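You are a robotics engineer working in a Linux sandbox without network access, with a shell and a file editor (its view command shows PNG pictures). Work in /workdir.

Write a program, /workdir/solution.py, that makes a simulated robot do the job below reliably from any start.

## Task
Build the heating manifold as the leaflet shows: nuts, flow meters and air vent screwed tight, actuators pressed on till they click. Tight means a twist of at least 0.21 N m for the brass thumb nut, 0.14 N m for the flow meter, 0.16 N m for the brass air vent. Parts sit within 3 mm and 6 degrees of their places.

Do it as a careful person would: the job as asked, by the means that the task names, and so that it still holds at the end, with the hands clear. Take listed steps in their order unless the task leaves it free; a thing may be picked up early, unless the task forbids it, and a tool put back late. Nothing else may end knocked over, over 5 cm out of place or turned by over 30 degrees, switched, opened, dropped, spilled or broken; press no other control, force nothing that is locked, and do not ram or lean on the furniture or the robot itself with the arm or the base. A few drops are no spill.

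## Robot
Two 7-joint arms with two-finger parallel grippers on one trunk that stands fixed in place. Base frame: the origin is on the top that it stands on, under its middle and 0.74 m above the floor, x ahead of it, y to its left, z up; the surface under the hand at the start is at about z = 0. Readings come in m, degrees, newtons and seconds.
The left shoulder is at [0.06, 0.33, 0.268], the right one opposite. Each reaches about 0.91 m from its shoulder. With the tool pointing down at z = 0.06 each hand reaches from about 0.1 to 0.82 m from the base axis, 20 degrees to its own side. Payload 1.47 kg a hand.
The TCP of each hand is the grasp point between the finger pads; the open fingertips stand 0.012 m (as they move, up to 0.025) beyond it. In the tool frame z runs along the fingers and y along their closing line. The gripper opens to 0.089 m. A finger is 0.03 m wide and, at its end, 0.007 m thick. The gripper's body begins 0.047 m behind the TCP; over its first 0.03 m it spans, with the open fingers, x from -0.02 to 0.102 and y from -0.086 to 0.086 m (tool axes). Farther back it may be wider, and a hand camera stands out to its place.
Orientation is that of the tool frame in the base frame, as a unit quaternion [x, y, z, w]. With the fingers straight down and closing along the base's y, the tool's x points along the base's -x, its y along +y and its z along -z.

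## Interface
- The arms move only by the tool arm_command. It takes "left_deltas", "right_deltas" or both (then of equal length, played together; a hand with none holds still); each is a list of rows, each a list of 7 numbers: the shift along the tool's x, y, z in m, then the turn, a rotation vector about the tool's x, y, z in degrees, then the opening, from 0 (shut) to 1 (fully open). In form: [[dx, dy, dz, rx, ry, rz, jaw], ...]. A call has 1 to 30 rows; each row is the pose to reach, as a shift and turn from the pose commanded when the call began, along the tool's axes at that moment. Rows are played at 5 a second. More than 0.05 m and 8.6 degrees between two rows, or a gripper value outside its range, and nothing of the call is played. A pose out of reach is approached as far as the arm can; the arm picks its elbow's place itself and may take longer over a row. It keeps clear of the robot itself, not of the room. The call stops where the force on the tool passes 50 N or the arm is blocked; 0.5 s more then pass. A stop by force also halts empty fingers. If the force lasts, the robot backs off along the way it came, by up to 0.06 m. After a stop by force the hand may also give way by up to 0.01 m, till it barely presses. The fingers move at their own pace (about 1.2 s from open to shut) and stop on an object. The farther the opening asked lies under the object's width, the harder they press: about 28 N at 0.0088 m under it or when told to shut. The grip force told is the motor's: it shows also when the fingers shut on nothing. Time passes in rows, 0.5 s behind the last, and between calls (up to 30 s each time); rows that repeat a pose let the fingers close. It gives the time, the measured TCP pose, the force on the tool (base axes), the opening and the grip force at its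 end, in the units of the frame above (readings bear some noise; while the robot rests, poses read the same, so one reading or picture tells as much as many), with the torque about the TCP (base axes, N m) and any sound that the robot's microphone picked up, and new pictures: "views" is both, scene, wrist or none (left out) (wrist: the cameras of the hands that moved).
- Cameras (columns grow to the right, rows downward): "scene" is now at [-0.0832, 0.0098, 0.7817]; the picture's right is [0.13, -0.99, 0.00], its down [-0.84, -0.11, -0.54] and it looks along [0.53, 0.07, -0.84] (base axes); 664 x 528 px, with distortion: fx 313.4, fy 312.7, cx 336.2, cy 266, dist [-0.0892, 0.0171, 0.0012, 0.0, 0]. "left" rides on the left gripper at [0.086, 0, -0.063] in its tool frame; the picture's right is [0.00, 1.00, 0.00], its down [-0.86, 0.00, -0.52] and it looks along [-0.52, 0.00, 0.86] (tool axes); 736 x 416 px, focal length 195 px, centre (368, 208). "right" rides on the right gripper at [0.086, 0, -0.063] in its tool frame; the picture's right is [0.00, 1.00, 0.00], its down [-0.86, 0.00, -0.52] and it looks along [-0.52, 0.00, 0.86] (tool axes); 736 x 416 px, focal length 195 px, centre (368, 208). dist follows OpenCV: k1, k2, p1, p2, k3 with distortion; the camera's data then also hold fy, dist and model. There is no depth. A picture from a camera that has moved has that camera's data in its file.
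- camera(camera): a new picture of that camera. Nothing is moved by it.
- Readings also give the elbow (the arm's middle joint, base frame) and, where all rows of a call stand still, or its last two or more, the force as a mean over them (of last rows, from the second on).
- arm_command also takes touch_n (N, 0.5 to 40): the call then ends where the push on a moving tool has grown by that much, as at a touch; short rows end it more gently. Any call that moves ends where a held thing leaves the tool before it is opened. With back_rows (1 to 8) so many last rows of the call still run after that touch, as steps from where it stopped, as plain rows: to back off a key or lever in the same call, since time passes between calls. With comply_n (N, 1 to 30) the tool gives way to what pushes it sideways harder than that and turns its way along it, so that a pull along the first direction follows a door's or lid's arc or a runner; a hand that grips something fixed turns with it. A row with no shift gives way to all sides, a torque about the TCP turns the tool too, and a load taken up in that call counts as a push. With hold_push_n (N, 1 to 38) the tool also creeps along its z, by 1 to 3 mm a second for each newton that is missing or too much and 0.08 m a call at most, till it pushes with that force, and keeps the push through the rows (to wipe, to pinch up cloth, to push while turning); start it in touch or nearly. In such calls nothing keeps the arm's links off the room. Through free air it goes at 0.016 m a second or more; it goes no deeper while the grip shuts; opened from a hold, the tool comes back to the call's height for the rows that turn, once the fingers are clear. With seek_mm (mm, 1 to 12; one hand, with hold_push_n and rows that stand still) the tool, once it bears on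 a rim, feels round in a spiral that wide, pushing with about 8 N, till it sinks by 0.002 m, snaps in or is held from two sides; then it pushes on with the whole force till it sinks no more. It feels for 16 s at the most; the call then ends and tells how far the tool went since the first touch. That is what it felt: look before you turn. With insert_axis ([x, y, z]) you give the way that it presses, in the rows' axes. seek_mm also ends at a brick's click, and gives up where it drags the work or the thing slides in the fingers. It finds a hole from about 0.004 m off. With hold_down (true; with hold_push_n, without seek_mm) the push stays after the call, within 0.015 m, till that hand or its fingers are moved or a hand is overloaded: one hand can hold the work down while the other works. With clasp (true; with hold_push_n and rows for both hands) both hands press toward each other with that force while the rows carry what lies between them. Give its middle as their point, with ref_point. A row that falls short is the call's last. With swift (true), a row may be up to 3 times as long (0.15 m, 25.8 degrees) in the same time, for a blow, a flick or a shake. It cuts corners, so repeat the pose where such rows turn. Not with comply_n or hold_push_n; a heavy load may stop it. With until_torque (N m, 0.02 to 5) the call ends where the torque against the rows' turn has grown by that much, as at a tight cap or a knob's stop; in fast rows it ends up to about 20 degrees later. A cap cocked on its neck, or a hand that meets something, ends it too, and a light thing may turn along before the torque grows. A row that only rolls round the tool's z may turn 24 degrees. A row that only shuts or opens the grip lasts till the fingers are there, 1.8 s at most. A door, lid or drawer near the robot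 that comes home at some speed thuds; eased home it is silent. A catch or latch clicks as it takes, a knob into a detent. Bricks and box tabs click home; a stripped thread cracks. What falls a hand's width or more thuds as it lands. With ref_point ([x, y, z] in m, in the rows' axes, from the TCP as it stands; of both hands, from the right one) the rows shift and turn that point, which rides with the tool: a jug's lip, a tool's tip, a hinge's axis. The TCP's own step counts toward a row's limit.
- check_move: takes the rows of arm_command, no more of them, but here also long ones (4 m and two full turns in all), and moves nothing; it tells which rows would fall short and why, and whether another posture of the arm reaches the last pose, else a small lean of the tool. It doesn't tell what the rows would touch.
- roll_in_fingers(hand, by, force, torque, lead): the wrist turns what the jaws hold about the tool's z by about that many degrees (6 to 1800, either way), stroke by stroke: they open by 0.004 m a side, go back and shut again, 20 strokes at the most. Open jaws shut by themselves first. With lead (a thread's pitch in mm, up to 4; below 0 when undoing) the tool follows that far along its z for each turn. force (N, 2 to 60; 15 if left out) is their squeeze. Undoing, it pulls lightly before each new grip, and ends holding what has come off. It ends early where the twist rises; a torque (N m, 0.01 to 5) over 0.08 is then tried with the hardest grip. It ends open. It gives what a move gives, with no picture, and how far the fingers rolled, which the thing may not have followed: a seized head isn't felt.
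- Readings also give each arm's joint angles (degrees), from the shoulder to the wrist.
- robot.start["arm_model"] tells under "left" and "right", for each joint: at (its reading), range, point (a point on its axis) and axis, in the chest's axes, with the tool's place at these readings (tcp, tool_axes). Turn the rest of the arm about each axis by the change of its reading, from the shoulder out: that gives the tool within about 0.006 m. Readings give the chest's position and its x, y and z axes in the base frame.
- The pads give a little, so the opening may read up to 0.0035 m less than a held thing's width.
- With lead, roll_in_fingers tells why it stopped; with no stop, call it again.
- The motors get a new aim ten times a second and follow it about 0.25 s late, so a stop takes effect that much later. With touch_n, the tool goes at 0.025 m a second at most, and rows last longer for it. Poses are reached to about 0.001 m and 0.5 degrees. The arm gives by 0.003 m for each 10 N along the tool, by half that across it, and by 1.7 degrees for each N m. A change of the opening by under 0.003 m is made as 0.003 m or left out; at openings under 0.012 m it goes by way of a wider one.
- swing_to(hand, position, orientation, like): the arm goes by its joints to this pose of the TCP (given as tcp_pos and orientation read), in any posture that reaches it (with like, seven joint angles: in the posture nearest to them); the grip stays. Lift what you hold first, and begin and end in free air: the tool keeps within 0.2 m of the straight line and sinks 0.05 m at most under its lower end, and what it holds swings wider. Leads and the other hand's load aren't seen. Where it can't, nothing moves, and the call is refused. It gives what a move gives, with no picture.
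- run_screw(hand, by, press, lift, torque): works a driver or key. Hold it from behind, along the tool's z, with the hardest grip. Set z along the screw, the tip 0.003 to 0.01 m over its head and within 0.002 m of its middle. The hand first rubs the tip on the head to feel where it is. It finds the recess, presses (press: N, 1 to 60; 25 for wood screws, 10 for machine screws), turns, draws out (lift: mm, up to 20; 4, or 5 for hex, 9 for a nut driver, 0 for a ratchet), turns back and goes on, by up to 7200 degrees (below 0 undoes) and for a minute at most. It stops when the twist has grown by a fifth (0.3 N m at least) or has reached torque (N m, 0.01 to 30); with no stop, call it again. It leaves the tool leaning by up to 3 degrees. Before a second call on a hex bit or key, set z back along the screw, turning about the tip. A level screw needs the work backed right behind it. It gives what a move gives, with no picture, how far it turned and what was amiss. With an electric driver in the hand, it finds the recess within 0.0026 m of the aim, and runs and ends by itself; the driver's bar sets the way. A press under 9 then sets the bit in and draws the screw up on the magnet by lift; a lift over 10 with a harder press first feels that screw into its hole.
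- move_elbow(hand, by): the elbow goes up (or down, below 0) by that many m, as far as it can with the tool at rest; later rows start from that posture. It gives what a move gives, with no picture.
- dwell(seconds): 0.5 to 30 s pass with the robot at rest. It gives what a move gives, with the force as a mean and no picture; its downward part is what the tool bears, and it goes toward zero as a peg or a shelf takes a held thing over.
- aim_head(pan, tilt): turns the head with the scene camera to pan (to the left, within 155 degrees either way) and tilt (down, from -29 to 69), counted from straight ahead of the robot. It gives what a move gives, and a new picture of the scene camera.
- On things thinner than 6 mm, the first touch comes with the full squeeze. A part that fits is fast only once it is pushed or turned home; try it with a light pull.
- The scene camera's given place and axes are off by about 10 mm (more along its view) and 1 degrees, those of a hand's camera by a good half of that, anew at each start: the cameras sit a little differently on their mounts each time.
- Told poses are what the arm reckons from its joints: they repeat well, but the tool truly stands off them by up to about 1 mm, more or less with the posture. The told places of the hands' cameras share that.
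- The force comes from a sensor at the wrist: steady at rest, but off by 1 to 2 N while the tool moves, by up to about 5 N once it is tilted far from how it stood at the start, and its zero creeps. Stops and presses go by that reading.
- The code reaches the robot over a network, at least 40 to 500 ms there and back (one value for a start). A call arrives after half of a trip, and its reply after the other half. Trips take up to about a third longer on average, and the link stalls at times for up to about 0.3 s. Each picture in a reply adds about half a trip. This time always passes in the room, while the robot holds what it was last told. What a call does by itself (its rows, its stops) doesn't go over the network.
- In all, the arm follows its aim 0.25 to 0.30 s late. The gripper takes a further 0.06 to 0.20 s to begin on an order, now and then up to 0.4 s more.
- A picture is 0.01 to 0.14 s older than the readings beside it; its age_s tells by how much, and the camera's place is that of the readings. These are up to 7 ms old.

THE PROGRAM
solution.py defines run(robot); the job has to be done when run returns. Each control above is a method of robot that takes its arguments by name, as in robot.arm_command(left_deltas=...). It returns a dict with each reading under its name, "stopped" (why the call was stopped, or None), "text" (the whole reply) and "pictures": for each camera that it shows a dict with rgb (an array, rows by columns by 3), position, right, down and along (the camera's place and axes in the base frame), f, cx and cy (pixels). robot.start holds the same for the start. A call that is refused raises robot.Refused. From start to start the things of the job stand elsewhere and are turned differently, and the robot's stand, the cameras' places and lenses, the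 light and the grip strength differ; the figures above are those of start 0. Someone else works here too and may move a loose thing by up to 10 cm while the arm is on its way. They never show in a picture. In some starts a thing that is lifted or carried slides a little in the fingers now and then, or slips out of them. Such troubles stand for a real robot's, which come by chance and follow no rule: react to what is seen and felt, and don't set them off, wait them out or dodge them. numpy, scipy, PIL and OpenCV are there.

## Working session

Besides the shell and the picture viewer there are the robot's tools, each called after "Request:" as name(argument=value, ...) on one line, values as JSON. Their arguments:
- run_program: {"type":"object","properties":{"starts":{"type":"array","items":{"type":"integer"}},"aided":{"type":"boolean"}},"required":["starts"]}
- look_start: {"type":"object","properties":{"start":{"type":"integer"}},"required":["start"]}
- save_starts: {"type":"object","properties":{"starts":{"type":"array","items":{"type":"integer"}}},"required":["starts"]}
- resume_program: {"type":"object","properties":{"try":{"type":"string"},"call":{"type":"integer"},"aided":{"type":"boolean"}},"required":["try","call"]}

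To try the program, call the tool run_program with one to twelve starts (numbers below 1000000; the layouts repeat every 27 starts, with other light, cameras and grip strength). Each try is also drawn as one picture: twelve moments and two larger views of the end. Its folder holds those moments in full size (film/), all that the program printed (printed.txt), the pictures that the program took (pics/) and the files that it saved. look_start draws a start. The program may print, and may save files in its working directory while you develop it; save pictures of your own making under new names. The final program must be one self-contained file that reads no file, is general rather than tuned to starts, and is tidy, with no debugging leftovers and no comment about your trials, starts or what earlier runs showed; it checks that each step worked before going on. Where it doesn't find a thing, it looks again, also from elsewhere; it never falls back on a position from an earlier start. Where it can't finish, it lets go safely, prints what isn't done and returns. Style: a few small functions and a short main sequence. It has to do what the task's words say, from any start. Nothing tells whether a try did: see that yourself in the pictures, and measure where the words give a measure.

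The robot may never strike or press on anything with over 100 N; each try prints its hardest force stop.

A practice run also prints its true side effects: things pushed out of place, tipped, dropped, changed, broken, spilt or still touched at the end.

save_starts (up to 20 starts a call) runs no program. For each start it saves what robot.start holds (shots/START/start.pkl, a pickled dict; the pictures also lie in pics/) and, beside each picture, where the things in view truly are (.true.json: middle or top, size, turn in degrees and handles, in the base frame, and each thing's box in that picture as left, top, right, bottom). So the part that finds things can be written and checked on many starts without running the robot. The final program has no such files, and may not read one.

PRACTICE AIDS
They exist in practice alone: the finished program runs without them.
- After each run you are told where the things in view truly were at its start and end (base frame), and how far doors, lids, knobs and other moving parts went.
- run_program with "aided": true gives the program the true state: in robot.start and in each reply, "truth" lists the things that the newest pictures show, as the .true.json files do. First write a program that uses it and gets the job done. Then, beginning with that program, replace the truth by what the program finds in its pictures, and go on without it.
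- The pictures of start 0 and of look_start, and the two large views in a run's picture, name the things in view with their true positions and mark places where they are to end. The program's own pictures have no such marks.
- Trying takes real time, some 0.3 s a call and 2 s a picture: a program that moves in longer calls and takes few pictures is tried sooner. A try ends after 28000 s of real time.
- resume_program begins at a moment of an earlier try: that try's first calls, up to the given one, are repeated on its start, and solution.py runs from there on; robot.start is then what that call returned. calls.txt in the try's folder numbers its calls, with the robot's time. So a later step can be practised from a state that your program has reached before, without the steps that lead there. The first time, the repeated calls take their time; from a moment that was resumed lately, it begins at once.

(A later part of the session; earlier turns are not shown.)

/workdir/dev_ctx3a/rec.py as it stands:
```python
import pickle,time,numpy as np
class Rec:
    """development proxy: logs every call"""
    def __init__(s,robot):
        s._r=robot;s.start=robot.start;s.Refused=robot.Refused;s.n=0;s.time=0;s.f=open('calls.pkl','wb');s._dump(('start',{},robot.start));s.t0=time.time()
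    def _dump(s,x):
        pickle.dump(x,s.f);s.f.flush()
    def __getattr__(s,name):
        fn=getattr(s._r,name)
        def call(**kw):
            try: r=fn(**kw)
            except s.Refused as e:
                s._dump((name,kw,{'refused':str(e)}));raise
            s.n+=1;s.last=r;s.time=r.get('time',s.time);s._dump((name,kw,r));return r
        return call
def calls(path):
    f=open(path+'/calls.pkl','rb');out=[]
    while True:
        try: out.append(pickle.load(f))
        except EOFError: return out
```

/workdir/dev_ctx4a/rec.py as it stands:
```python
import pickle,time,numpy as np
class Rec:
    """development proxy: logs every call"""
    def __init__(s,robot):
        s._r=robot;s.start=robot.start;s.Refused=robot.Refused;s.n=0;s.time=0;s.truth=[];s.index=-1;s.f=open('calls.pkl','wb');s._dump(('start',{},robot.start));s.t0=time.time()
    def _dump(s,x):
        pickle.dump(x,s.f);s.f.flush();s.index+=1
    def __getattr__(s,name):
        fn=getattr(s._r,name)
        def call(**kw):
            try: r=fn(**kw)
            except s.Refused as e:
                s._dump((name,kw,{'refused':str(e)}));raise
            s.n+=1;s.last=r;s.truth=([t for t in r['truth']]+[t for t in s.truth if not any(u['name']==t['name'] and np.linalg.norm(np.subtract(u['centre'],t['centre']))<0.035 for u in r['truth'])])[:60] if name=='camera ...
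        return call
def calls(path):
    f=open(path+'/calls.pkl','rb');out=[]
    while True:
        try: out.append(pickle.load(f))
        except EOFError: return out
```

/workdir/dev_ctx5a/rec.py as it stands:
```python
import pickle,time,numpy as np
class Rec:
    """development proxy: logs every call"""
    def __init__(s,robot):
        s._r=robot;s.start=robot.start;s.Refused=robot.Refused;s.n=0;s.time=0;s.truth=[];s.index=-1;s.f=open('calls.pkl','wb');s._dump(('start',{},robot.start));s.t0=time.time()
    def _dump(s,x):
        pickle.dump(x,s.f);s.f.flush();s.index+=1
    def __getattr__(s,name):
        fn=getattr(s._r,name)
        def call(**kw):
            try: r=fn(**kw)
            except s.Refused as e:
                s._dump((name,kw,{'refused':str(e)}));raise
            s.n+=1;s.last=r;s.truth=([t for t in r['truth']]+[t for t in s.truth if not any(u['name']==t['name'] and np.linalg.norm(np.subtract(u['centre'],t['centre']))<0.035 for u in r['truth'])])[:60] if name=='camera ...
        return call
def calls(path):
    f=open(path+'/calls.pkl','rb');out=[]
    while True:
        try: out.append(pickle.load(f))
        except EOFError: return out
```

Request:
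run_program(starts=[135,136,138,140,141,147,148,150,152,153,156,158], aided=true)

```text
start 135: the program ran to its end; ended at 2066 s after 773 calls; force stops 1, the hardest at 50 N; side effects: none; picture: runs/023_start135/film.png
truly, at the start (base frame, m): red flow bar middle [0.485, 0.441, 0.047], turned 11.0 degrees; blue return bar middle [0.286, 0.373, 0.047], turned 90.0 degrees; clamp strap middle [0.199, 0.256, 0.012], turned -159.0 degrees; clamp strap middle [0.245, -0.055, 0.014], turned 65.0 degrees; red lock collar middle [0.194, -0.279, 0.011], turned -122.0 degrees; red lock collar middle [0.417, -0.375, 0.016], turned 8.0 degrees; red lock collar middle [0.534, -0.372, 0.016], turned -156.0 degrees; red thermometer middle [0.358, -0.29, 0.025], turned -60.0 degrees; blue thermometer middle [0.313, -0.394, 0.012], turned 174.0 degrees; brass thumb nut middle [0.195, 0.089, 0.009], turned -163.0 degrees; brass thumb nut middle [0.209, -0.198, 0.016], turned -128.0 degrees; flow meter middle [0.531, -0.31, 0.02], turned -157.0 degrees; flow meter middle [0.365, -0.143, 0.02], turned -143.0 degrees; flow meter middle [0.464, -0.362, 0.02], turned 99.0 degrees; brass air vent middle [0.248, -0.394, 0.02], turned -60.0 degrees; white actuator middle [0.334, -0.208, 0.03], turned 87.0 degrees
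truly, at the end (base frame, m): red flow bar middle [0.454, 0.049, 0.06], turned -90.0 degrees; blue return bar middle [0.363, 0.049, 0.06], turned -90.0 degrees; clamp strap middle [0.409, -0.039, 0.079], turned -90.0 degrees; clamp strap middle [0.407, 0.139, 0.079], turned 90.0 degrees; red lock collar middle [0.454, -0.001, 0.102], turned 142.0 degrees; red lock collar middle [0.454, 0.049, 0.102], turned 3.0 degrees; red lock collar middle [0.453, 0.099, 0.102], turned 162.0 degrees; red thermometer middle [0.454, -0.078, 0.094], turned -58.0 degrees; blue thermometer middle [0.363, -0.079, 0.094], turned -176.0 degrees; brass thumb nut middle [0.408, -0.038, 0.094], turned 156.0 degrees; brass thumb nut middle [0.408, 0.138, 0.094], turned -159.0 degrees; flow meter middle [0.453, 0.049, 0.112], turned -104.0 degrees; flow meter middle [0.453, 0.099, 0.112], turned -104.0 degrees; flow meter middle [0.454, -0.001, 0.112], turned -56.0 degrees; brass air vent middle [0.453, 0.177, 0.109], turned -83.0 degrees; white actuator middle [0.363, 0.099, 0.107], turned -145.0 degrees
The manifold is built.

start 136: the program ran to its end; ended at 2165 s after 785 calls; force stops 1, the hardest at 52 N; side effects: none; picture: runs/023_start136/film.png
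truly, at the start (base frame, m): red flow bar middle [0.374, 0.365, 0.048], turned 155.0 degrees; blue return bar middle [0.408, 0.245, 0.051], turned 0.0 degrees; clamp strap middle [0.195, 0.103, 0.012], turned -170.0 degrees; clamp strap middle [0.265, -0.184, 0.014], turned -90.0 degrees; red lock collar middle [0.313, -0.443, 0.011], turned 134.0 degrees; red lock collar middle [0.379, -0.376, 0.016], turned 160.0 degrees; red lock collar middle [0.534, -0.424, 0.016], turned 122.0 degrees; red thermometer middle [0.535, -0.296, 0.025], turned 135.0 degrees; blue thermometer middle [0.303, -0.239, 0.025], turned 89.0 degrees; brass thumb nut middle [0.285, 0.095, 0.016], turned -160.0 degrees; brass thumb nut middle [0.389, -0.215, 0.016], turned 57.0 degrees; flow meter middle [0.52, -0.358, 0.02], turned 4.0 degrees; flow meter middle [0.217, -0.084, 0.018], turned -139.0 degrees; flow meter middle [0.244, -0.5, 0.011], turned 95.0 degrees; brass air vent middle [0.556, -0.366, 0.024], turned -142.0 degrees; white actuator middle [0.19, -0.248, 0.025], turned -153.0 degrees
truly, at the end (base frame, m): red flow bar middle [0.454, -0.001, 0.06], turned -90.0 degrees; blue return bar middle [0.364, 0.002, 0.06], turned -90.0 degrees; clamp strap middle [0.41, -0.089, 0.079], turned -90.0 degrees; clamp strap middle [0.409, 0.089, 0.079], turned -90.0 degrees; red lock collar middle [0.454, -0.002, 0.102], turned -171.0 degrees; red lock collar middle [0.453, 0.049, 0.102], turned 175.0 degrees; red lock collar middle [0.454, -0.051, 0.102], turned 131.0 degrees; red thermometer middle [0.454, -0.13, 0.094], turned 155.0 degrees; blue thermometer middle [0.365, -0.126, 0.094], turned 93.0 degrees; brass thumb nut middle [0.408, 0.088, 0.094], turned 165.0 degrees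; brass thumb nut middle [0.408, -0.088, 0.094], turned 25.0 degrees; flow meter middle [0.454, -0.051, 0.112], turned -148.0 degrees; flow meter middle [0.454, 0.049, 0.112], turned -110.0 degrees; flow meter middle [0.454, -0.001, 0.112], turned -54.0 degrees; brass air vent middle [0.454, 0.127, 0.109], turned -93.0 degrees; white actuator middle [0.364, -0.048, 0.107], turned -84.0 degrees
The manifold is built.

start 138: the program ran to its end; ended at 1776 s after 816 calls; force stops 0; side effects: none; picture: runs/023_start138/film.png
truly, at the start (base frame, m): red flow bar middle [0.421, 0.463, 0.047], turned -40.0 degrees; blue return bar middle [0.259, 0.222, 0.03], turned 167.0 degrees; clamp strap middle [0.218, 0.133, 0.017], turned 0.0 degrees; clamp strap middle [0.159, 0.089, 0.014], turned 168.0 degrees; red lock collar middle [0.169, -0.339, 0.016], turned 171.0 degrees; red lock collar middle [0.481, -0.264, 0.016], turned 36.0 degrees; red lock collar middle [0.528, -0.206, 0.016], turned 38.0 degrees; red thermometer middle [0.346, -0.176, 0.025], turned -86.0 degrees; blue thermometer middle [0.502, -0.334, 0.025], turned -39.0 degrees; brass thumb nut middle [0.231, 0.351, 0.016], turned 91.0 degrees; brass thumb nut middle [0.227, -0.302, 0.016], turned 98.0 degrees; flow meter middle [0.226, -0.012, 0.02], turned -140.0 degrees; flow meter middle [0.29, -0.187, 0.02], turned 115.0 degrees; flow meter middle [0.341, -0.296, 0.02], turned 128.0 degrees; brass air vent middle [0.035, -0.094, 0.016], turned 173.0 degrees; white actuator middle [0.413, -0.138, 0.03], turned 123.0 degrees
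truly, at the end (base frame, m): red flow bar middle [0.404, 0.033, 0.06], turned -90.0 degrees; blue return bar middle [0.313, 0.05, 0.06], turned -90.0 degrees; clamp strap middle [0.357, 0.137, 0.079], turned 90.0 degrees; clamp strap middle [0.357, -0.039, 0.082], turned 90.0 degrees; red lock collar middle [0.169, -0.339, 0.016], turned 171.0 degrees; red lock collar middle [0.482, -0.266, 0.016], turned 38.0 degrees; red lock collar middle [0.528, -0.206, 0.016], turned 38.0 degrees; red thermometer middle [0.346, -0.176, 0.025], turned -86.0 degrees; blue thermometer middle [0.502, -0.334, 0.025], turned -39.0 degrees; brass thumb nut middle [0.358, 0.138, 0.094], turned 50.0 degrees; brass thumb nut middle [0.358, -0.038, 0.097], turned -63.0 degrees; flow meter middle [0.226, -0.012, 0.02], turned -140.0 degrees; flow meter middle [0.4, 0.142, 0.097], turned -161.0 degrees; flow meter middle [0.193, 0.099, 0.04], turned -70.0 degrees; brass air vent middle [0.035, -0.094, 0.016], turned 173.0 degrees; white actuator middle [0.464, -0.232, 0.03], turned 117.0 degrees
Stopped: no good hold was had on a meter.
Not done: meter, meter, meter, collar, collar, collar, vent, actuator, actuator, actuator, red thermometer, blue thermometer

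start 140: the program ran to its end; ended at 1990 s after 569 calls; force stops 0; side effects: none; picture: runs/023_start140/film.png
truly, at the start (base frame, m): red flow bar middle [0.385, 0.506, 0.022], turned -162.0 degrees; blue return bar middle [0.408, 0.295, 0.051], turned 0.0 degrees; clamp strap middle [0.247, 0.194, 0.014], turned -54.0 degrees; clamp strap middle [0.273, -0.096, 0.017], turned 169.0 degrees; red lock collar middle [0.42, -0.377, 0.016], turned 92.0 degrees; red lock collar middle [0.201, -0.287, 0.013], turned -157.0 degrees; red lock collar middle [0.398, -0.298, 0.016], turned 151.0 degrees; red thermometer middle [0.503, -0.268, 0.025], turned 163.0 degrees; blue thermometer middle [0.351, -0.394, 0.012], turned 42.0 degrees; brass thumb nut middle [0.201, 0.101, 0.012], turned -100.0 degrees; brass thumb nut middle [0.211, -0.105, 0.016], turned 111.0 degrees; flow meter middle [0.349, -0.281, 0.02], turned -118.0 degrees; flow meter middle [0.218, -0.364, 0.019], turned -94.0 degrees; flow meter middle [0.283, -0.389, 0.016], turned -104.0 degrees; brass air vent middle [0.48, -0.199, 0.025], turned -59.0 degrees; white actuator middle [0.368, -0.168, 0.03], turned 40.0 degrees
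truly, at the end (base frame, m): red flow bar middle [0.454, 0.051, 0.06], turned -90.0 degrees; blue return bar middle [0.364, 0.05, 0.06], turned -90.0 degrees; clamp strap middle [0.409, -0.038, 0.079], turned -90.0 degrees; clamp strap middle [0.408, 0.139, 0.079], turned 90.0 degrees; red lock collar middle [0.453, 0.102, 0.102], turned 132.0 degrees; red lock collar middle [0.454, 0.002, 0.102], turned -135.0 degrees; red lock collar middle [0.454, 0.052, 0.102], turned 152.0 degrees; red thermometer middle [0.503, -0.268, 0.025], turned 163.0 degrees; blue thermometer middle [0.351, -0.394, 0.012], turned 42.0 degrees; brass thumb nut middle [0.408, -0.038, 0.094], turned -103.0 degrees; brass thumb nut middle [0.408, 0.138, 0.094], turned 54.0 degrees; flow meter middle [0.454, 0.001, 0.112], turned -110.0 degrees; flow meter middle [0.454, 0.051, 0.112], turned -69.0 degrees; flow meter middle [0.454, 0.101, 0.112], turned -120.0 degrees; brass air vent middle [0.48, -0.199, 0.025], turned -59.0 degrees; white actuator middle [0.368, -0.168, 0.03], turned 40.0 degrees
Stopped: the left arm was held up: it fell short.
Not done: vent, actuator, actuator, actuator, red thermometer, blue thermometer

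start 141: the program ran to its end; ended at 1941 s after 719 calls; force stops 0; side effects: none; picture: runs/023_start141/film.png
truly, at the start (base frame, m): red flow bar middle [0.408, 0.285, 0.051], turned 0.0 degrees; blue return bar middle [0.24, 0.221, 0.047], turned -175.0 degrees; clamp strap middle [0.221, -0.04, 0.012], turned 91.0 degrees; clamp strap middle [0.268, -0.135, 0.017], turned 0.0 degrees; red lock collar middle [0.3, -0.263, 0.016], turned 104.0 degrees; red lock collar middle [0.444, -0.241, 0.016], turned -63.0 degrees; red lock collar middle [0.22, -0.479, 0.016], turned -150.0 degrees; red thermometer middle [0.453, -0.375, 0.027], turned -24.0 degrees; blue thermometer middle [0.336, -0.457, 0.025], turned -177.0 degrees; brass thumb nut middle [0.427, 0.149, 0.016], turned 172.0 degrees; brass thumb nut middle [0.252, -0.285, 0.016], turned 77.0 degrees; flow meter middle [0.245, -0.379, 0.02], turned 96.0 degrees; flow meter middle [0.128, -0.122, 0.011], turned 147.0 degrees; flow meter middle [0.308, -0.35, 0.02], turned -98.0 degrees; brass air vent middle [0.407, -0.309, 0.025], turned -173.0 degrees; white actuator middle [0.55, -0.425, 0.03], turned 138.0 degrees
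truly, at the end (base frame, m): red flow bar middle [0.453, -0.048, 0.06], turned -90.0 degrees; blue return bar middle [0.364, -0.051, 0.06], turned -90.0 degrees; clamp strap middle [0.408, -0.137, 0.079], turned 90.0 degrees; clamp strap middle [0.408, 0.038, 0.079], turned -90.0 degrees; red lock collar middle [0.453, 0.002, 0.102], turned 65.0 degrees; red lock collar middle [0.453, -0.049, 0.102], turned -67.0 degrees; red lock collar middle [0.453, -0.099, 0.102], turned -152.0 degrees; red thermometer middle [0.453, -0.176, 0.094], turned -139.0 degrees; blue thermometer middle [0.364, -0.178, 0.094], turned -172.0 degrees; brass thumb nut middle [0.408, 0.038, 0.094], turned 145.0 degrees; brass thumb nut middle [0.408, -0.138, 0.094], turned 41.0 degrees; flow meter middle [0.453, -0.098, 0.112], turned -115.0 degrees; flow meter middle [0.453, 0.002, 0.112], turned 137.0 degrees; flow meter middle [0.453, -0.048, 0.112], turned -103.0 degrees; brass air vent middle [0.453, 0.08, 0.109], turned -52.0 degrees; white actuator middle [0.364, -0.001, 0.107], turned -100.0 degrees
The manifold is built.

start 147: the program ran to its end; ended at 2216 s after 774 calls; force stops 0; side effects: none; picture: runs/023_start147/film.png
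truly, at the start (base frame, m): red flow bar middle [0.432, 0.404, 0.048], turned -138.0 degrees; blue return bar middle [0.408, 0.245, 0.051], turned 0.0 degrees; clamp strap middle [0.234, 0.098, 0.014], turned -36.0 degrees; clamp strap middle [0.237, -0.068, 0.014], turned 141.0 degrees; red lock collar middle [0.396, -0.362, 0.016], turned 118.0 degrees; red lock collar middle [0.332, -0.434, 0.014], turned -12.0 degrees; red lock collar middle [0.2, -0.358, 0.012], turned -155.0 degrees; red thermometer middle [0.261, -0.251, 0.025], turned 103.0 degrees; blue thermometer middle [0.254, -0.437, 0.016], turned 19.0 degrees; brass thumb nut middle [0.216, 0.208, 0.016], turned -135.0 degrees; brass thumb nut middle [0.548, -0.335, 0.016], turned -158.0 degrees; flow meter middle [0.194, -0.295, 0.016], turned -154.0 degrees; flow meter middle [0.407, -0.417, 0.018], turned 161.0 degrees; flow meter middle [0.493, -0.399, 0.02], turned -82.0 degrees; brass air vent middle [0.091, -0.196, 0.016], turned -172.0 degrees; white actuator middle [0.287, -0.341, 0.03], turned 58.0 degrees
truly, at the end (base frame, m): red flow bar middle [0.454, -0.001, 0.06], turned -90.0 degrees; blue return bar middle [0.364, 0.0, 0.06], turned -90.0 degrees; clamp strap middle [0.409, 0.087, 0.079], turned -91.0 degrees; clamp strap middle [0.409, -0.088, 0.079], turned 90.0 degrees; red lock collar middle [0.396, -0.362, 0.016], turned 118.0 degrees; red lock collar middle [0.332, -0.435, 0.013], turned -13.0 degrees; red lock collar middle [0.199, -0.358, 0.012], turned -157.0 degrees; red thermometer middle [0.261, -0.251, 0.025], turned 103.0 degrees; blue thermometer middle [0.254, -0.437, 0.016], turned 19.0 degrees; brass thumb nut middle [0.408, -0.088, 0.094], turned -172.0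 degrees; brass thumb nut middle [0.408, 0.088, 0.094], turned 161.0 degrees; flow meter middle [0.243, 0.051, 0.04], turned -63.0 degrees; flow meter middle [0.454, 0.049, 0.112], turned -99.0 degrees; flow meter middle [0.493, -0.399, 0.02], turned -82.0 degrees; brass air vent middle [0.091, -0.196, 0.016], turned -172.0 degrees; white actuator middle [0.287, -0.341, 0.03], turned 58.0 degrees
Stopped: no good hold was had on a meter.
Not done: meter, meter, collar, collar, collar, vent, actuator, actuator, actuator, red thermometer, blue thermometer

start 148: the program ran to its end; ended at 2172 s after 743 calls; force stops 0; side effects: none; picture: runs/023_start148/film.png
truly, at the start (base frame, m): red flow bar middle [0.406, 0.372, 0.047], turned -12.0 degrees; blue return bar middle [0.408, 0.195, 0.051], turned 0.0 degrees; clamp strap middle [0.228, 0.043, 0.013], turned -106.0 degrees; clamp strap middle [0.23, -0.051, 0.013], turned -85.0 degrees; red lock collar middle [0.21, -0.171, 0.016], turned -43.0 degrees; red lock collar middle [0.241, -0.414, 0.016], turned 171.0 degrees; red lock collar middle [0.309, -0.464, 0.016], turned 128.0 degrees; red thermometer middle [0.44, -0.386, 0.025], turned 39.0 degrees; blue thermometer middle [0.322, -0.304, 0.025], turned -9.0 degrees; brass thumb nut middle [0.258, 0.15, 0.016], turned -90.0 degrees; flow meter middle [0.46, -0.565, 0.011], turned -126.0 degrees; flow meter middle [0.198, -0.284, 0.015], turned -133.0 degrees; flow meter middle [0.317, -0.244, 0.02], turned -150.0 degrees; brass air vent middle [0.412, -0.262, 0.024], turned -2.0 degrees; white actuator middle [0.543, -0.432, 0.03], turned 143.0 degrees; white actuator middle [0.309, -0.379, 0.03], turned 93.0 degrees
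truly, at the end (base frame, m): red flow bar middle [0.453, -0.05, 0.06], turned -90.0 degrees; blue return bar middle [0.364, -0.049, 0.06], turned -90.0 degrees; clamp strap middle [0.407, -0.138, 0.079], turned -90.0 degrees; clamp strap middle [0.409, 0.039, 0.079], turned -90.0 degrees; red lock collar middle [0.454, -0.05, 0.102], turned 0.0 degrees; red lock collar middle [0.452, -0.1, 0.102], turned -172.0 degrees; red lock collar middle [0.454, 0.0, 0.102], turned 127.0 degrees; red thermometer middle [0.453, -0.179, 0.094], turned 34.0 degrees; blue thermometer middle [0.364, -0.177, 0.094], turned -16.0 degrees; brass thumb nut middle [0.408, -0.138, 0.094], turned -136.0 degrees; brass thumb nut middle [0.408, 0.038, 0.094], turned -156.0 degrees; flow meter middle [0.453, 0.0, 0.112], turned 88.0 degrees; flow meter middle [0.453, -0.1, 0.112], turned -167.0 degrees; flow meter middle [0.453, -0.05, 0.112], turned 128.0 degrees; brass air vent middle [0.454, 0.078, 0.109], turned -99.0 degrees; white actuator middle [0.364, -0.099, 0.107], turned -57.0 degrees
The manifold is built.

start 150: the program ran to its end; ended at 2225 s after 820 calls; force stops 0; side effects: none; picture: runs/023_start150/film.png
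truly, at the start (base frame, m): red flow bar middle [0.342, 0.398, 0.05], turned -21.0 degrees; blue return bar middle [0.408, 0.295, 0.051], turned 0.0 degrees; clamp strap middle [0.241, 0.149, 0.017], turned -165.0 degrees; clamp strap middle [0.257, -0.133, 0.017], turned -14.0 degrees; red lock collar middle [0.374, -0.141, 0.016], turned -34.0 degrees; red lock collar middle [0.328, -0.253, 0.016], turned -90.0 degrees; red lock collar middle [0.457, -0.275, 0.016], turned 73.0 degrees; red thermometer middle [0.573, -0.334, 0.025], turned 57.0 degrees; blue thermometer middle [0.464, -0.439, 0.016], turned 161.0 degrees; brass thumb nut middle [0.217, 0.293, 0.016], turned 53.0 degrees; brass thumb nut middle [0.332, -0.308, 0.016], turned 4.0 degrees; flow meter middle [0.403, -0.301, 0.02], turned 4.0 degrees; flow meter middle [0.158, -0.258, 0.011], turned -44.0 degrees; flow meter middle [0.259, -0.257, 0.02], turned -164.0 degrees; brass air vent middle [0.19, -0.143, 0.02], turned -177.0 degrees; white actuator middle [0.372, -0.394, 0.026], turned -114.0 degrees
truly, at the end (base frame, m): red flow bar middle [0.454, 0.051, 0.06], turned -90.0 degrees; blue return bar middle [0.364, 0.052, 0.06], turned -90.0 degrees; clamp strap middle [0.409, -0.039, 0.079], turned -90.0 degrees; clamp strap middle [0.409, 0.139, 0.079], turned -90.0 degrees; red lock collar middle [0.455, 0.001, 0.102], turned -29.0 degrees; red lock collar middle [0.454, 0.101, 0.102], turned -59.0 degrees; red lock collar middle [0.454, 0.052, 0.102], turned 80.0 degrees; red thermometer middle [0.455, -0.078, 0.094], turned 54.0 degrees; blue thermometer middle [0.364, -0.077, 0.094], turned -86.0 degrees; brass thumb nut middle [0.408, -0.038, 0.094], turned 18.0 degrees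; brass thumb nut middle [0.408, 0.138, 0.094], turned -30.0 degrees; flow meter middle [0.454, 0.101, 0.112], turned -78.0 degrees; flow meter middle [0.454, 0.001, 0.112], turned -1.0 degrees; flow meter middle [0.454, 0.051, 0.112], turned -94.0 degrees; brass air vent middle [0.454, 0.179, 0.109], turned -97.0 degrees; white actuator middle [0.364, 0.052, 0.107], turned -104.0 degrees
The manifold is built.

start 152: the program ran to its end; ended at 892 s after 338 calls; force stops 0; side effects: none; picture: runs/023_start152/film.png
truly, at the start (base frame, m): red flow bar middle [0.434, 0.289, 0.048], turned -2.0 degrees; blue return bar middle [0.408, 0.245, 0.051], turned 0.0 degrees; clamp strap middle [0.2, 0.143, 0.012], turned 77.0 degrees; clamp strap middle [0.203, 0.081, 0.012], turned -99.0 degrees; red lock collar middle [0.423, -0.436, 0.013], turned -105.0 degrees; red lock collar middle [0.222, -0.148, 0.016], turned 75.0 degrees; red thermometer middle [0.289, -0.443, 0.016], turned -53.0 degrees; blue thermometer middle [0.569, -0.279, 0.025], turned -109.0 degrees; brass thumb nut middle [0.281, 0.357, 0.016], turned -23.0 degrees; brass thumb nut middle [0.319, -0.187, 0.016], turned 13.0 degrees; flow meter middle [0.311, -0.377, 0.02], turned 179.0 degrees; flow meter middle [0.219, -0.336, 0.018], turned -85.0 degrees; flow meter middle [0.319, -0.317, 0.02], turned -157.0 degrees; brass air vent middle [0.253, -0.199, 0.025], turned 88.0 degrees; white actuator middle [0.233, 0.013, 0.03], turned 74.0 degrees; white actuator middle [0.55, -0.355, 0.03], turned 25.0 degrees
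truly, at the end (base frame, m): red flow bar middle [0.451, 0.003, 0.068], turned -90.0 degrees; blue return bar middle [0.362, 0.001, 0.061], turned -90.0 degrees; clamp strap middle [0.2, 0.143, 0.012], turned 77.0 degrees; clamp strap middle [0.203, 0.081, 0.012], turned -99.0 degrees; red lock collar middle [0.229, -0.411, 0.016], turned -113.0 degrees; red lock collar middle [0.423, -0.436, 0.013], turned -105.0 degrees; red lock collar middle [0.222, -0.148, 0.016], turned 75.0 degrees; red thermometer middle [0.289, -0.443, 0.016], turned -53.0 degrees; blue thermometer middle [0.569, -0.279, 0.025], turned -109.0 degrees; brass thumb nut middle [0.281, 0.357, 0.016], turned -23.0 degrees; brass thumb nut middle [0.319, -0.187, 0.016], turned 13.0 degrees; flow meter middle [0.311, -0.377, 0.02], turned 179.0 degrees; flow meter middle [0.219, -0.337, 0.018], turned -85.0 degrees; flow meter middle [0.319, -0.317, 0.02], turned -157.0 degrees; brass air vent middle [0.253, -0.199, 0.025], turned 88.0 degrees; white actuator middle [0.233, 0.013, 0.03], turned 74.0 degrees
Stopped: no red bar was found that can be taken.
Not done: red bar, strap, strap, nut, nut, meter, meter, meter, collar, collar, collar, vent, actuator, actuator, actuator, red thermometer, blue thermometer

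start 153: the program ran to its end; ended at 818 s after 333 calls; force stops 0; side effects: none; picture: runs/023_start153/film.png
truly, at the start (base frame, m): red flow bar middle [0.385, 0.493, 0.048], turned -40.0 degrees; blue return bar middle [0.358, 0.345, 0.051], turned 0.0 degrees; clamp strap middle [0.168, 0.368, 0.017], turned 178.0 degrees; clamp strap middle [0.193, -0.019, 0.013], turned 86.0 degrees; red lock collar middle [0.426, -0.337, 0.013], turned -180.0 degrees; red lock collar middle [0.456, -0.256, 0.016], turned -17.0 degrees; red lock collar middle [0.257, -0.339, 0.012], turned 14.0 degrees; red thermometer middle [0.481, -0.342, 0.016], turned -54.0 degrees; blue thermometer middle [0.333, -0.339, 0.016], turned 68.0 degrees; brass thumb nut middle [0.172, 0.035, 0.016], turned -1.0 degrees; brass thumb nut middle [0.149, -0.124, 0.011], turned -162.0 degrees; flow meter middle [0.299, -0.236, 0.02], turned -23.0 degrees; flow meter middle [0.204, -0.307, 0.02], turned 164.0 degrees; flow meter middle [0.152, -0.221, 0.015], turned -65.0 degrees; brass air vent middle [0.379, -0.265, 0.025], turned -64.0 degrees; white actuator middle [0.363, -0.128, 0.03], turned 45.0 degrees
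truly, at the end (base frame, m): red flow bar middle [0.403, 0.1, 0.061], turned -90.0 degrees; blue return bar middle [0.313, 0.096, 0.061], turned -91.0 degrees; clamp strap middle [0.324, 0.134, 0.101], turned -113.0 degrees; clamp strap middle [0.359, 0.187, 0.08], turned 93.0 degrees; red lock collar middle [0.426, -0.337, 0.013], turned -180.0 degrees; red lock collar middle [0.456, -0.256, 0.016], turned -17.0 degrees; red lock collar middle [0.257, -0.339, 0.012], turned 14.0 degrees; red thermometer middle [0.481, -0.342, 0.016], turned -54.0 degrees; blue thermometer middle [0.333, -0.339, 0.016], turned 68.0 degrees; brass thumb nut middle [0.172, 0.035, 0.016], turned -1.0 degrees; brass thumb nut middle [0.149, -0.124, 0.011], turned -161.0 degrees; flow meter middle [0.299, -0.236, 0.02], turned -23.0 degrees; flow meter middle [0.204, -0.307, 0.02], turned 164.0 degrees; flow meter middle [0.152, -0.221, 0.015], turned -64.0 degrees; brass air vent middle [0.379, -0.265, 0.025], turned -64.0 degrees; white actuator middle [0.363, -0.128, 0.03], turned 45.0 degrees
Stopped: no strap was found that can be taken.
Not done: strap, nut, nut, meter, meter, meter, collar, collar, collar, vent, actuator, actuator, actuator, red thermometer, blue thermometer

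start 156: the program ran to its end; ended at 1844 s after 787 calls; force stops 0; side effects: none; picture: runs/023_start156/film.png
truly, at the start (base frame, m): red flow bar middle [0.408, 0.335, 0.051], turned 0.0 degrees; blue return bar middle [0.408, 0.245, 0.051], turned 0.0 degrees; clamp strap middle [0.221, 0.081, 0.012], turned 68.0 degrees; clamp strap middle [0.268, -0.085, 0.017], turned 0.0 degrees; red lock collar middle [0.333, -0.325, 0.016], turned -43.0 degrees; red lock collar middle [0.499, -0.446, 0.011], turned -24.0 degrees; red lock collar middle [0.461, -0.202, 0.016], turned -89.0 degrees; red thermometer middle [0.562, -0.379, 0.025], turned 106.0 degrees; blue thermometer middle [0.262, -0.401, 0.025], turned -123.0 degrees; brass thumb nut middle [0.343, 0.379, 0.016], turned -87.0 degrees; brass thumb nut middle [0.195, -0.3, 0.009], turned 59.0 degrees; flow meter middle [0.529, -0.261, 0.02], turned -74.0 degrees; flow meter middle [0.503, -0.341, 0.02], turned 147.0 degrees; flow meter middle [0.351, -0.191, 0.02], turned 152.0 degrees; brass air vent middle [0.434, -0.348, 0.025], turned 80.0 degrees; white actuator middle [0.262, -0.241, 0.03], turned -12.0 degrees
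truly, at the end (base frame, m): red flow bar middle [0.453, 0.0, 0.06], turned -90.0 degrees; blue return bar middle [0.363, 0.001, 0.06], turned -90.0 degrees; clamp strap middle [0.408, -0.089, 0.079], turned 90.0 degrees; clamp strap middle [0.408, 0.089, 0.079], turned -90.0 degrees; red lock collar middle [0.333, -0.325, 0.016], turned -43.0 degrees; red lock collar middle [0.499, -0.447, 0.007], turned -25.0 degrees; red lock collar middle [0.461, -0.202, 0.016], turned -89.0 degrees; red thermometer middle [0.562, -0.379, 0.025], turned 106.0 degrees; blue thermometer middle [0.262, -0.401, 0.025], turned -123.0 degrees; brass thumb nut middle [0.408, 0.088, 0.094], turned -114.0 degrees; brass thumb nut middle [0.408, -0.088, 0.094], turned -76.0 degrees; flow meter middle [0.243, 0.05, 0.04], turned -13.0 degrees; flow meter middle [0.503, -0.342, 0.02], turned 147.0 degrees; flow meter middle [0.453, 0.05, 0.112], turned -107.0 degrees; brass air vent middle [0.434, -0.348, 0.025], turned 80.0 degrees; white actuator middle [0.262, -0.241, 0.03], turned -12.0 degrees
Stopped: no good hold was had on a meter.
Not done: meter, meter, collar, collar, collar, vent, actuator, actuator, actuator, red thermometer, blue thermometer

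start 158: the program ran to its end; ended at 1967 s after 717 calls; force stops 0; side effects: none; picture: runs/023_start158/film.png
truly, at the start (base frame, m): red flow bar middle [0.408, 0.385, 0.051], turned 0.0 degrees; blue return bar middle [0.392, 0.306, 0.051], turned -5.0 degrees; clamp strap middle [0.229, 0.112, 0.013], turned 113.0 degrees; clamp strap middle [0.194, -0.333, 0.01], turned -164.0 degrees; red lock collar middle [0.223, -0.199, 0.016], turned 114.0 degrees; red lock collar middle [0.395, -0.19, 0.016], turned -5.0 degrees; red lock collar middle [0.472, -0.365, 0.016], turned -143.0 degrees; red thermometer middle [0.558, -0.241, 0.025], turned 102.0 degrees; blue thermometer middle [0.296, -0.238, 0.025], turned -96.0 degrees; brass thumb nut middle [0.341, 0.448, 0.016], turned 11.0 degrees; brass thumb nut middle [0.336, -0.154, 0.016], turned 54.0 degrees; flow meter middle [0.248, -0.407, 0.014], turned -138.0 degrees; flow meter middle [0.471, -0.287, 0.02], turned -53.0 degrees; flow meter middle [0.418, -0.456, 0.011], turned -33.0 degrees; brass air vent middle [0.496, -0.145, 0.024], turned 57.0 degrees; white actuator middle [0.389, -0.315, 0.03], turned -174.0 degrees
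truly, at the end (base frame, m): red flow bar middle [0.453, 0.051, 0.06], turned -90.0 degrees; blue return bar middle [0.364, 0.051, 0.06], turned -90.0 degrees; clamp strap middle [0.408, 0.139, 0.079], turned -90.0 degrees; clamp strap middle [0.409, -0.037, 0.079], turned -90.0 degrees; red lock collar middle [0.453, 0.001, 0.102], turned 73.0 degrees; red lock collar middle [0.453, 0.052, 0.102], turned -4.0 degrees; red lock collar middle [0.454, 0.102, 0.102], turned -103.0 degrees; red thermometer middle [0.453, -0.077, 0.094], turned 96.0 degrees; blue thermometer middle [0.364, -0.076, 0.094], turned -93.0 degrees; brass thumb nut middle [0.408, -0.038, 0.094], turned -18.0 degrees; brass thumb nut middle [0.408, 0.138, 0.094], turned 19.0 degrees; flow meter middle [0.453, 0.001, 0.112], turned 1.0 degrees; flow meter middle [0.453, 0.101, 0.112], turned -73.0 degrees; flow meter middle [0.453, 0.051, 0.112], turned -83.0 degrees; brass air vent middle [0.454, 0.179, 0.109], turned -63.0 degrees; white actuator middle [0.364, 0.001, 0.107], turned -147.0 degrees
The manifold is built.
```

```bash
cd /workdir
for d in runs/023_*; do echo $d $(tail -1 $d/notes.txt); grep -E "TROUBLE|EXC|SEEMS|gone|push|sought|ramp" $d/notes.txt | cut -c1-130 | head -12; done
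```

```text
runs/023_start135 [773 2066s] end real 3271 cpu 117
[96 246s] sought 11.4 [0.05,-0.73] 
[96 246s] TROUBLE the blue bar did not slide onto its seat
[155 345s] TROUBLE there is no room for the left hand
[466 1445s] TROUBLE the right arm was held up: it fell short
[581 1729s] TROUBLE the left arm was held up: it fell short
[608 1776s] TROUBLE the actuator slipped out
[657 1869s] TROUBLE the left arm was held up: it fell short
[716 1975s] TROUBLE the left arm was held up: it fell short
runs/023_start136 [785 2164s] end real 3321 cpu 143
[431 1444s] sought -0.256 [-1.04,-0.52]  | stopped in row 10 (right hand): it sank and bears again, or is held from two sides; the
[462 1497s] sought -0.667 [-1.32,1.58]  | stopped in row 10 (right hand): it sank and bears again, or is held from two sides; the 
[563 1764s] TROUBLE the left arm was held up: it fell short
[583 1798s] gone actuator(264,-328,29|90) [-2.3,-0.0]
[628 1878s] TROUBLE the left arm was held up: it fell short
[704 2031s] ramp [367.2,-52.5,158.8] [-0.4,-0.7,-0.1]  | stops so far: 1, the hardest at 52 N | stopped in row 10 (left hand): the
[705 2033s] TROUBLE the actuator did not click
[719 2055s] TROUBLE the left arm was held up: it fell short
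runs/023_start138 [816 1776s] end real 2734 cpu 161
[134 307s] sought 13 [-1.28,0.04] stopped in row 10 (left hand): it sank and bears again, or is held from two sides; the commanded
[134 307s] TROUBLE the strap did not slide onto its seat
[166 361s] sought 13.1 [0.7,2.6] stopped in row 10 (left hand): it sank and bears again, or is held from two sides; the commanded 
[166 361s] TROUBLE the strap did not slide onto its seat
[333 925s] sought -0.906 [0.4,6.7] stopped in row 10 (left hand): it sank and bears again, or is held from two sides; the commande
[339 931s] TROUBLE the meter does not sit on its seat
[388 1030s] sought 18.6 [2.2,-1.3] 
[388 1030s] TROUBLE the meter did not slide onto its seat
[469 1161s] TROUBLE no good hold was had on a meter
[547 1284s] TROUBLE no good hold was had on a meter
[655 1504s] TROUBLE no good hold was had on a meter
[733 1634s] TROUBLE no good hold was had on a meter
runs/023_start140 [569 1990s] end real 2952 cpu 152
[357 1419s] TROUBLE the part slipped out
[475 1778s] TROUBLE the collar slipped out
[505 1840s] TROUBLE the left arm was held up: it fell short
[510 1848s] TROUBLE the left arm was held up: it fell short
[515 1855s] TROUBLE the left arm was held up: it fell short
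[520 1863s] TROUBLE the left arm was held up: it fell short
[554 1963s] TROUBLE the left arm was held up: it fell short
[559 1970s] TROUBLE the left arm was held up: it fell short
[564 1978s] TROUBLE the left arm was held up: it fell short
runs/023_start141 [719 1940s] end real 3100 cpu 113
[141 305s] gone meter(334,226,25|92) [0.13,0.03]
[522 1602s] TROUBLE the left arm was held up: it fell short
[582 1705s] TROUBLE the left arm was held up: it fell short
[640 1807s] TROUBLE the left arm was held up: it fell short
runs/023_start147 [773 2215s] end real 3168 cpu 323
[141 340s] TROUBLE the nut slipped out
[286 1085s] TROUBLE swing_to was refused: it found no way there; nothing moved
[367 1278s] TROUBLE no good hold was had on a meter
[441 1442s] TROUBLE no good hold was had on a meter
[515 1603s] TROUBLE no good hold was had on a meter
[620 1864s] TROUBLE no good hold was had on a meter
[694 2034s] TROUBLE no good hold was had on a meter
[768 2204s] TROUBLE no good hold was had on a meter
runs/023_start148 [743 2172s] end real 3340 cpu 117
[512 1729s] TROUBLE the actuator slipped out
[564 1832s] TROUBLE the left arm was held up: it fell short
[622 1944s] TROUBLE the left arm was held up: it fell short
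[682 2064s] TROUBLE the left arm was held up: stopped in row 4 (left hand): the held thing left the tool; the commanded pose is no
runs/023_start150 [820 2225s] end real 3364 cpu 152
[99 229s] TROUBLE the fingers did not close on the strap
[132 291s] gone strap(242,148,16|0){-1.1,0.7,0.5|0} [-0.11,0.41]
[326 1121s] TROUBLE the fingers did not close on the meter
[338 1150s] TROUBLE the fingers did not close on the meter
[343 1158s] TROUBLE the left arm was held up: it fell short
[354 1184s] TROUBLE the fingers did not close on the meter
[392 1278s] TROUBLE the fingers did not close on the meter
[397 1287s] TROUBLE the left arm was held up: it fell short
[623 1874s] TROUBLE the left arm was held up: it fell short
[679 1972s] TROUBLE the left arm was held up: it fell short
[744 2092s] TROUBLE the left arm was held up: it fell short
runs/023_start152 [338 892s] end real 1175 cpu 212
[76 210s] sought 5.58 [-4.2,2.6]  | stopped in row 10 (left hand): it sank and bears again, or is held from two sides; the command
[82 216s] TROUBLE the red bar does not sit on its seat
[114 268s] gone red bar(551,3,47|1) [0.76,0.09]
[114 268s] TROUBLE no red bar was found that can be taken
[152 353s] TROUBLE no red bar was found that can be taken
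[190 456s] TROUBLE no red bar was found that can be taken
[225 558s] TROUBLE no red bar was found that can be taken
[262 658s] TROUBLE no red bar was found that can be taken
[298 758s] TROUBLE no red bar was found that can be taken
[333 859s] TROUBLE no red bar was found that can be taken
runs/023_start153 [333 818s] end real 1144 cpu 156
[95 246s] sought 9.07 [0.6,-2.1] 
[95 246s] TROUBLE the blue bar did not slide onto its seat
[156 353s] gone strap(168,368,15|4){0.3,0.4,2.2|-4} [0.22,0.76]
[166 372s] TROUBLE there is no room for the left hand
[171 388s] TROUBLE the strap slipped out
[184 411s] gone strap(331,209,21|94) [1.65,-0.01]
[184 411s] TROUBLE no strap was found that can be taken
[219 492s] TROUBLE no strap was found that can be taken
[257 591s] TROUBLE no strap was found that can be taken
[293 689s] TROUBLE no strap was found that can be taken
[328 786s] TROUBLE no strap was found that can be taken
runs/023_start156 [786 1844s] end real 2777 cpu 210
[101 239s] TROUBLE the strap slipped out
[302 994s] TROUBLE swing_to was refused: it found no way there; nothing moved
[382 1136s] TROUBLE no good hold was had on a meter
[456 1259s] TROUBLE no good hold was had on a meter
[530 1381s] TROUBLE no good hold was had on a meter
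[633 1587s] TROUBLE no good hold was had on a meter
[707 1710s] TROUBLE no good hold was had on a meter
[781 1834s] TROUBLE no good hold was had on a meter
runs/023_start158 [717 1967s] end real 3088 cpu 120
[146 328s] TROUBLE the fingers did not close on the strap
[155 344s] gone strap(243,51,17|0){0.1,0.4,0.4|0} [-1.19,-0.01]
[549 1692s] TROUBLE the left arm was held up: it fell short
[604 1784s] TROUBLE the left arm was held up: it fell short
[660 1878s] TROUBLE the left arm was held up: it fell short
```

```bash
cd /workdir; cat tmp/cl.py; sed -n '/^\[49[0-9] /,/^\[59[0-9] /p' runs/023_start141/notes.txt | cut -c1-200 | head -30; python3 tmp/cl.py 023_start141 505 530
```

```text
import sys;sys.path.insert(0,'/workdir/dev')
from rec import calls
import numpy as np
run,a,b=sys.argv[1],int(sys.argv[2]),int(sys.argv[3])
cs=calls('/workdir/runs/'+run)
off=int(open('/workdir/runs/'+run+'/notes.txt').read().split()[0][1:]) if False else 0
if len(sys.argv)>4: off=int(sys.argv[4])
for k in range(a-off,min(b-off+1,len(cs))):
    n,kw,r=cs[k]
    side='left' if ('left_deltas' in kw or kw.get('hand')=='left') else 'right'
    kk={x:(len(v) if 'deltas' in x else v) for x,v in kw.items()}
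    if 'text' in r and 'time' in r:
        print(k+off,n,kk,'t',r['time'],r[side+'_tcp_pos'],'F',r[side+'_ft_force'],'w',r[side+'_grip_width'],'j',np.round(r[side+'_joint angles']).astype(int).tolist(),r['stopped'],'|',r['text'].split('head pan')[-1][15:].replace('\n',' ')[:300])
    else: print(k+off,n,kk,r.get('refused',''))
[490 1543s] hold actuator(549,-425,100|90){-0.5,0.2,-0.1|0} [1.37,0.38] 41.7
[496 1557s] pass actuator(270,-1,113|45){-0.6,0.3,0.3|3} -> actuator(270,-1,112|47){-0.8,-0.1,1.3|1} [1.6,0.53]
[503 1571s] hold actuator(271,-1,111|47){-1.3,-1.4,1.9|1} [1.45,0.35] 42
[505 1575s] hold actuator(364,1,130|0){-0.4,-1.4,0.6|1} [1.48,0.39] 42
[505 1575s] track [1.0,-0.07] 0.0635 base [408.6,-49.4] [0.8,0.37] [0.92,0.26] [0.73,0.52]
[507 1578s] poke [4.9,-0.9] 9.34 [5.6,-0.8] [-0.3,-0.2,1.1]
[509 1581s] poke [0.0,0.0] 0.737 [-0.6,-0.57] [-0.2,-0.5,1.3]
[517 1590s] track [0.57,-0.08] -0.0724 base [409.1,-49.6] [0.6,0.54] [1.13,0.36] [0.7,0.42]
[517 1590s] inspect actuator(365,0,107|0){-1.3,-0.7,1.5|0} 0 [1.02,0.09] 7.67e-10 [0.48,0.54] [0.54,0.48,0.43]
[520 1598s] press 18 [367.0,-1.0,157.6] [-3.5,2.8,17.7] 
[521 1600s] press 26 [367.4,-1.1,156.7] [-5.5,4.9,25.6]  | heard: snap
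[522 1602s] TROUBLE the left arm was held up: it fell short
[526 1607s] === step 13
[530 1610s] track [0.05,-0.21] 0.213 base [409.3,-49.6] [0.65,0.51] [1.11,0.33] [0.81,0.4]
[530 1610s] inspect actuator(365,0,107|0){-0.9,-1.1,0.5|0} 0 [0.49,-0.41] -3.32e-09 [0.48,0.46] [0.46,0.42,0.38]
[537 1620s] track [-0.06,-0.06] 0.0069 base [409.3,-49.7] [0.66,0.51] [1.08,0.34] [0.8,0.42]
[537 1620s] inspect actuator(365,0,107|0){-1.2,-0.8,0.5|0} 0 [0.67,-0.03] 1.64e-09 [0.55,0.51] [0.51,0.43,0.39]
[537 1620s] === step 14
[542 1636s] take actuator(548,-365,30|90){-0.8,0.6,0.3|0} right tilt 0 cost 105 fits 0 spare 16
[548 1646s] hold actuator(547,-364,100|90) [1.6,0.41] 41.7
[554 1660s] pass actuator(270,-1,134|45){0.0,-1.2,-20.7|3} -> actuator(270,0,133|45){-0.4,-1.8,-19.6|3} [1.66,0.49]
[561 1674s] hold actuator(271,0,132|45){-0.8,-2.1,-18.7|3} [1.63,0.4] 41.7
[563 1677s] hold actuator(366,-49,130|0) [1.28,0.38] 41.7
[563 1677s] track [-0.04,-0.87] -0.124 base [409.3,-50.6] [0.56,0.48] [0.91,0.25] [0.81,0.51]
[565 1680s] poke [4.8,-1.4] 9.11 [5.2,-1.5] [-0.2,-0.6,0.9]
[567 1683s] poke [0.0,0.0] 5.61 [-0.5,-0.35] [-0.5,-0.5,-0.3]
[569 1686s] poke [1.5,0.0] 7.11 [0.2,0.55] [-1.3,-0.5,0.5]
[571 1689s] poke [-1.5,0.0] 0.514 [-0.9,-0.05] [-0.5,0.0,1.3]
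[577 1694s] track [0.03,0.04] 0.0101 base [409.3,-50.6] [0.42,0.4] [1.12,0.29] [0.55,0.47]
[577 1694s] inspect actuator(365,-51,107|0) 0 [0.32,-0.23] 9.08e-09 [0.56,0.51] [0.51,0.47,0.42]
505 camera {'camera': 'left'} 
506 arm_command {'left_deltas': 3} t 1576.5 [0.3703, 0.0001, 0.1495] F [-0.2, -0.6, -0.2] w 0.042 j [-26, 9, 74, 127, -11, 51, 135] None | 62.4]
507 arm_command {'left_deltas': 8, 'touch_n': 3} t 1578.0 [0.3703, 0.0002, 0.1427] F [-0.3, -0.2, 1.1] w 0.042 j [-24, 11, 73, 128, -13, 50, 136] stopped in row 4 (left hand): the force on the tool changed by as much as was asked; the commanded pose now lies on the row's line, as far along as the tool got | 62.4] stopped in row 4 (left hand): the force on the tool changed by as much as was asked; the commanded pose now lies on the row's line, as far along as the tool got
508 arm_command {'left_deltas': 3} t 1579.2 [0.364, 0.0013, 0.1467] F [-0.1, -0.8, -0.3] w 0.042 j [-27, 7, 75, 129, -9, 49, 134] None | 62.4]
509 arm_command {'left_deltas': 7, 'touch_n': 8} t 1581.0 [0.3641, 0.0004, 0.1341] F [-0.2, -0.5, 1.3] w 0.042 j [-23, 10, 72, 130, -13, 48, 138] stopped in row 7 (left hand): the force on the tool changed by as much as was asked; the commanded pose now lies on the row's line, as far along as the tool got | 62.4] stopped in row 7 (left hand): the force on the tool changed by as much as was asked; the commanded pose now lies on the row's line, as far along as the tool got
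510 arm_command {'left_deltas': 1} t 1582.2 [0.364, 0.0004, 0.1341] F [0.1, -0.7, 0.5] w 0.052 j [-23, 10, 72, 130, -13, 48, 138] None | 62.4]
511 arm_command {'left_deltas': 4} t 1583.7 [0.3638, 0.0005, 0.1942] F [0.0, -0.8, 0.4] w 0.052 j [-28, -8, 74, 125, 8, 57, 121] None | 62.4]
512 arm_command {'left_deltas': 2} t 1584.7 [0.3633, 0.001, 0.2518] F [-0.2, -0.8, 0.9] w 0.0887 j [-24, -14, 66, 118, 14, 68, 116] None | 62.4]
513 swing_to {'hand': 'left', 'position': [0.3479079275279196, -0.09773683032296948, 0.251517626765086], 'like': [56.07220762774316, 7.942703638190114, -0.009692741747756, 103.43655898789012, 0.00795368750407027, 68.62127909921051, 136.4030124234379], 'orientation': [0.7641066003066329, 0.6450899963321703, -2.180639470493156e-10, -1.2827293492162095e-10]} t 1587.1 [0.3479, -0.0981, 0.2514] F [0.1, -0.7, 0.7] w 0.0887 j [55, 8, 1, 104, 0, 68, 136] None | 62.4]
514 arm_command {'left_deltas': 4} t 1588.5 [0.3478, -0.0976, 0.2081] F [-0.1, -0.8, 0.6] w 0.0887 j [55, 10, 1, 109, 0, 62, 136] None | 62.4]
515 camera {'camera': 'left'} 
516 arm_command {'left_deltas': 4} t 1590.1 [0.3642, 0.0006, 0.2088] F [-0.1, -0.6, 0.6] w 0.0887 j [49, -3, -2, 124, 0, 59, 128] None | 62.4]
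517 camera {'camera': 'left'} 
518 arm_command {'left_deltas': 2} t 1592.6 [0.3654, 0.0005, 0.2078] F [-0.2, -0.8, 0.4] w 0.0139 j [49, -2, -2, 123, 0, 59, 122] None | 62.4]
519 arm_command {'left_deltas': 16, 'touch_n': 5} t 1596.1 [0.3659, 0.0007, 0.1582] F [-0.1, -0.7, 1.1] w 0.0139 j [49, 1, -2, 128, 0, 51, 122] stopped in row 15 (left hand): the force on the tool changed by as much as was asked; the commanded pose now lies on the row's line, as far along as the tool got | 62.4] stopped in row 15 (left hand): the force on the tool changed by as much as was asked; the commanded pose now lies on the row's line, as far along as the tool got
520 arm_command {'left_deltas': 6, 'hold_push_n': 18} t 1597.9 [0.367, -0.001, 0.1576] F [-3.5, 2.8, 17.7] w 0.0148 j [49, 1, -2, 128, 0, 51, 122] None | 62.4]
521 arm_command {'left_deltas': 6, 'hold_push_n': 26} t 1599.7 [0.3674, -0.0011, 0.1567] F [-5.5, 4.9, 25.6] w 0.0151 j [49, 2, -2, 128, 0, 51, 121] None | 62.4] heard: snap
522 arm_command {'left_deltas': 6} t 1601.5 [0.3656, 0.001, 0.1824] F [-0.2, -0.6, 0.3] w 0.0139 j [48, -1, -1, 126, 0, 55, 122] None | 62.4]
523 dwell {'seconds': 1.0} t 1603.0 [0.1608, -0.5501, 0.2976] F [0.6, 0.6, -0.2] w 0.0571 j [-40, -50, -17, 143, -13, 86, -50] None | 62.4]
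524 dwell {'seconds': 1.0} t 1604.6 [0.1608, -0.5501, 0.2976] F [0.5, 0.6, -0.1] w 0.0571 j [-40, -50, -17, 143, -13, 86, -50] None | 62.4]
525 arm_command {'left_deltas': 1} t 1605.8 [0.3655, 0.001, 0.1822] F [-0.1, -0.7, 0.4] w 0.026 j [48, -1, -1, 126, 0, 55, 122] None | 62.4]
526 arm_command {'left_deltas': 3} t 1607.0 [0.3652, 0.0013, 0.2224] F [0.1, -0.7, 0.3] w 0.026 j [48, -4, -1, 122, 0, 62, 122] None | 62.4]
527 arm_command {'left_deltas': 4} t 1608.5 [0.3393, -0.0962, 0.2064] F [0.0, -0.6, 0.4] w 0.0887 j [52, 9, 4, 110, -1, 61, 132] None | 62.4]
528 camera {'camera': 'left'} 
529 arm_command {'left_deltas': 4} t 1610.0 [0.3645, 0.0014, 0.2067] F [0.0, -0.7, 0.5] w 0.0887 j [47, -3, 0, 124, 0, 59, 122] None | 62.4]
530 camera {'camera': 'left'} 
```

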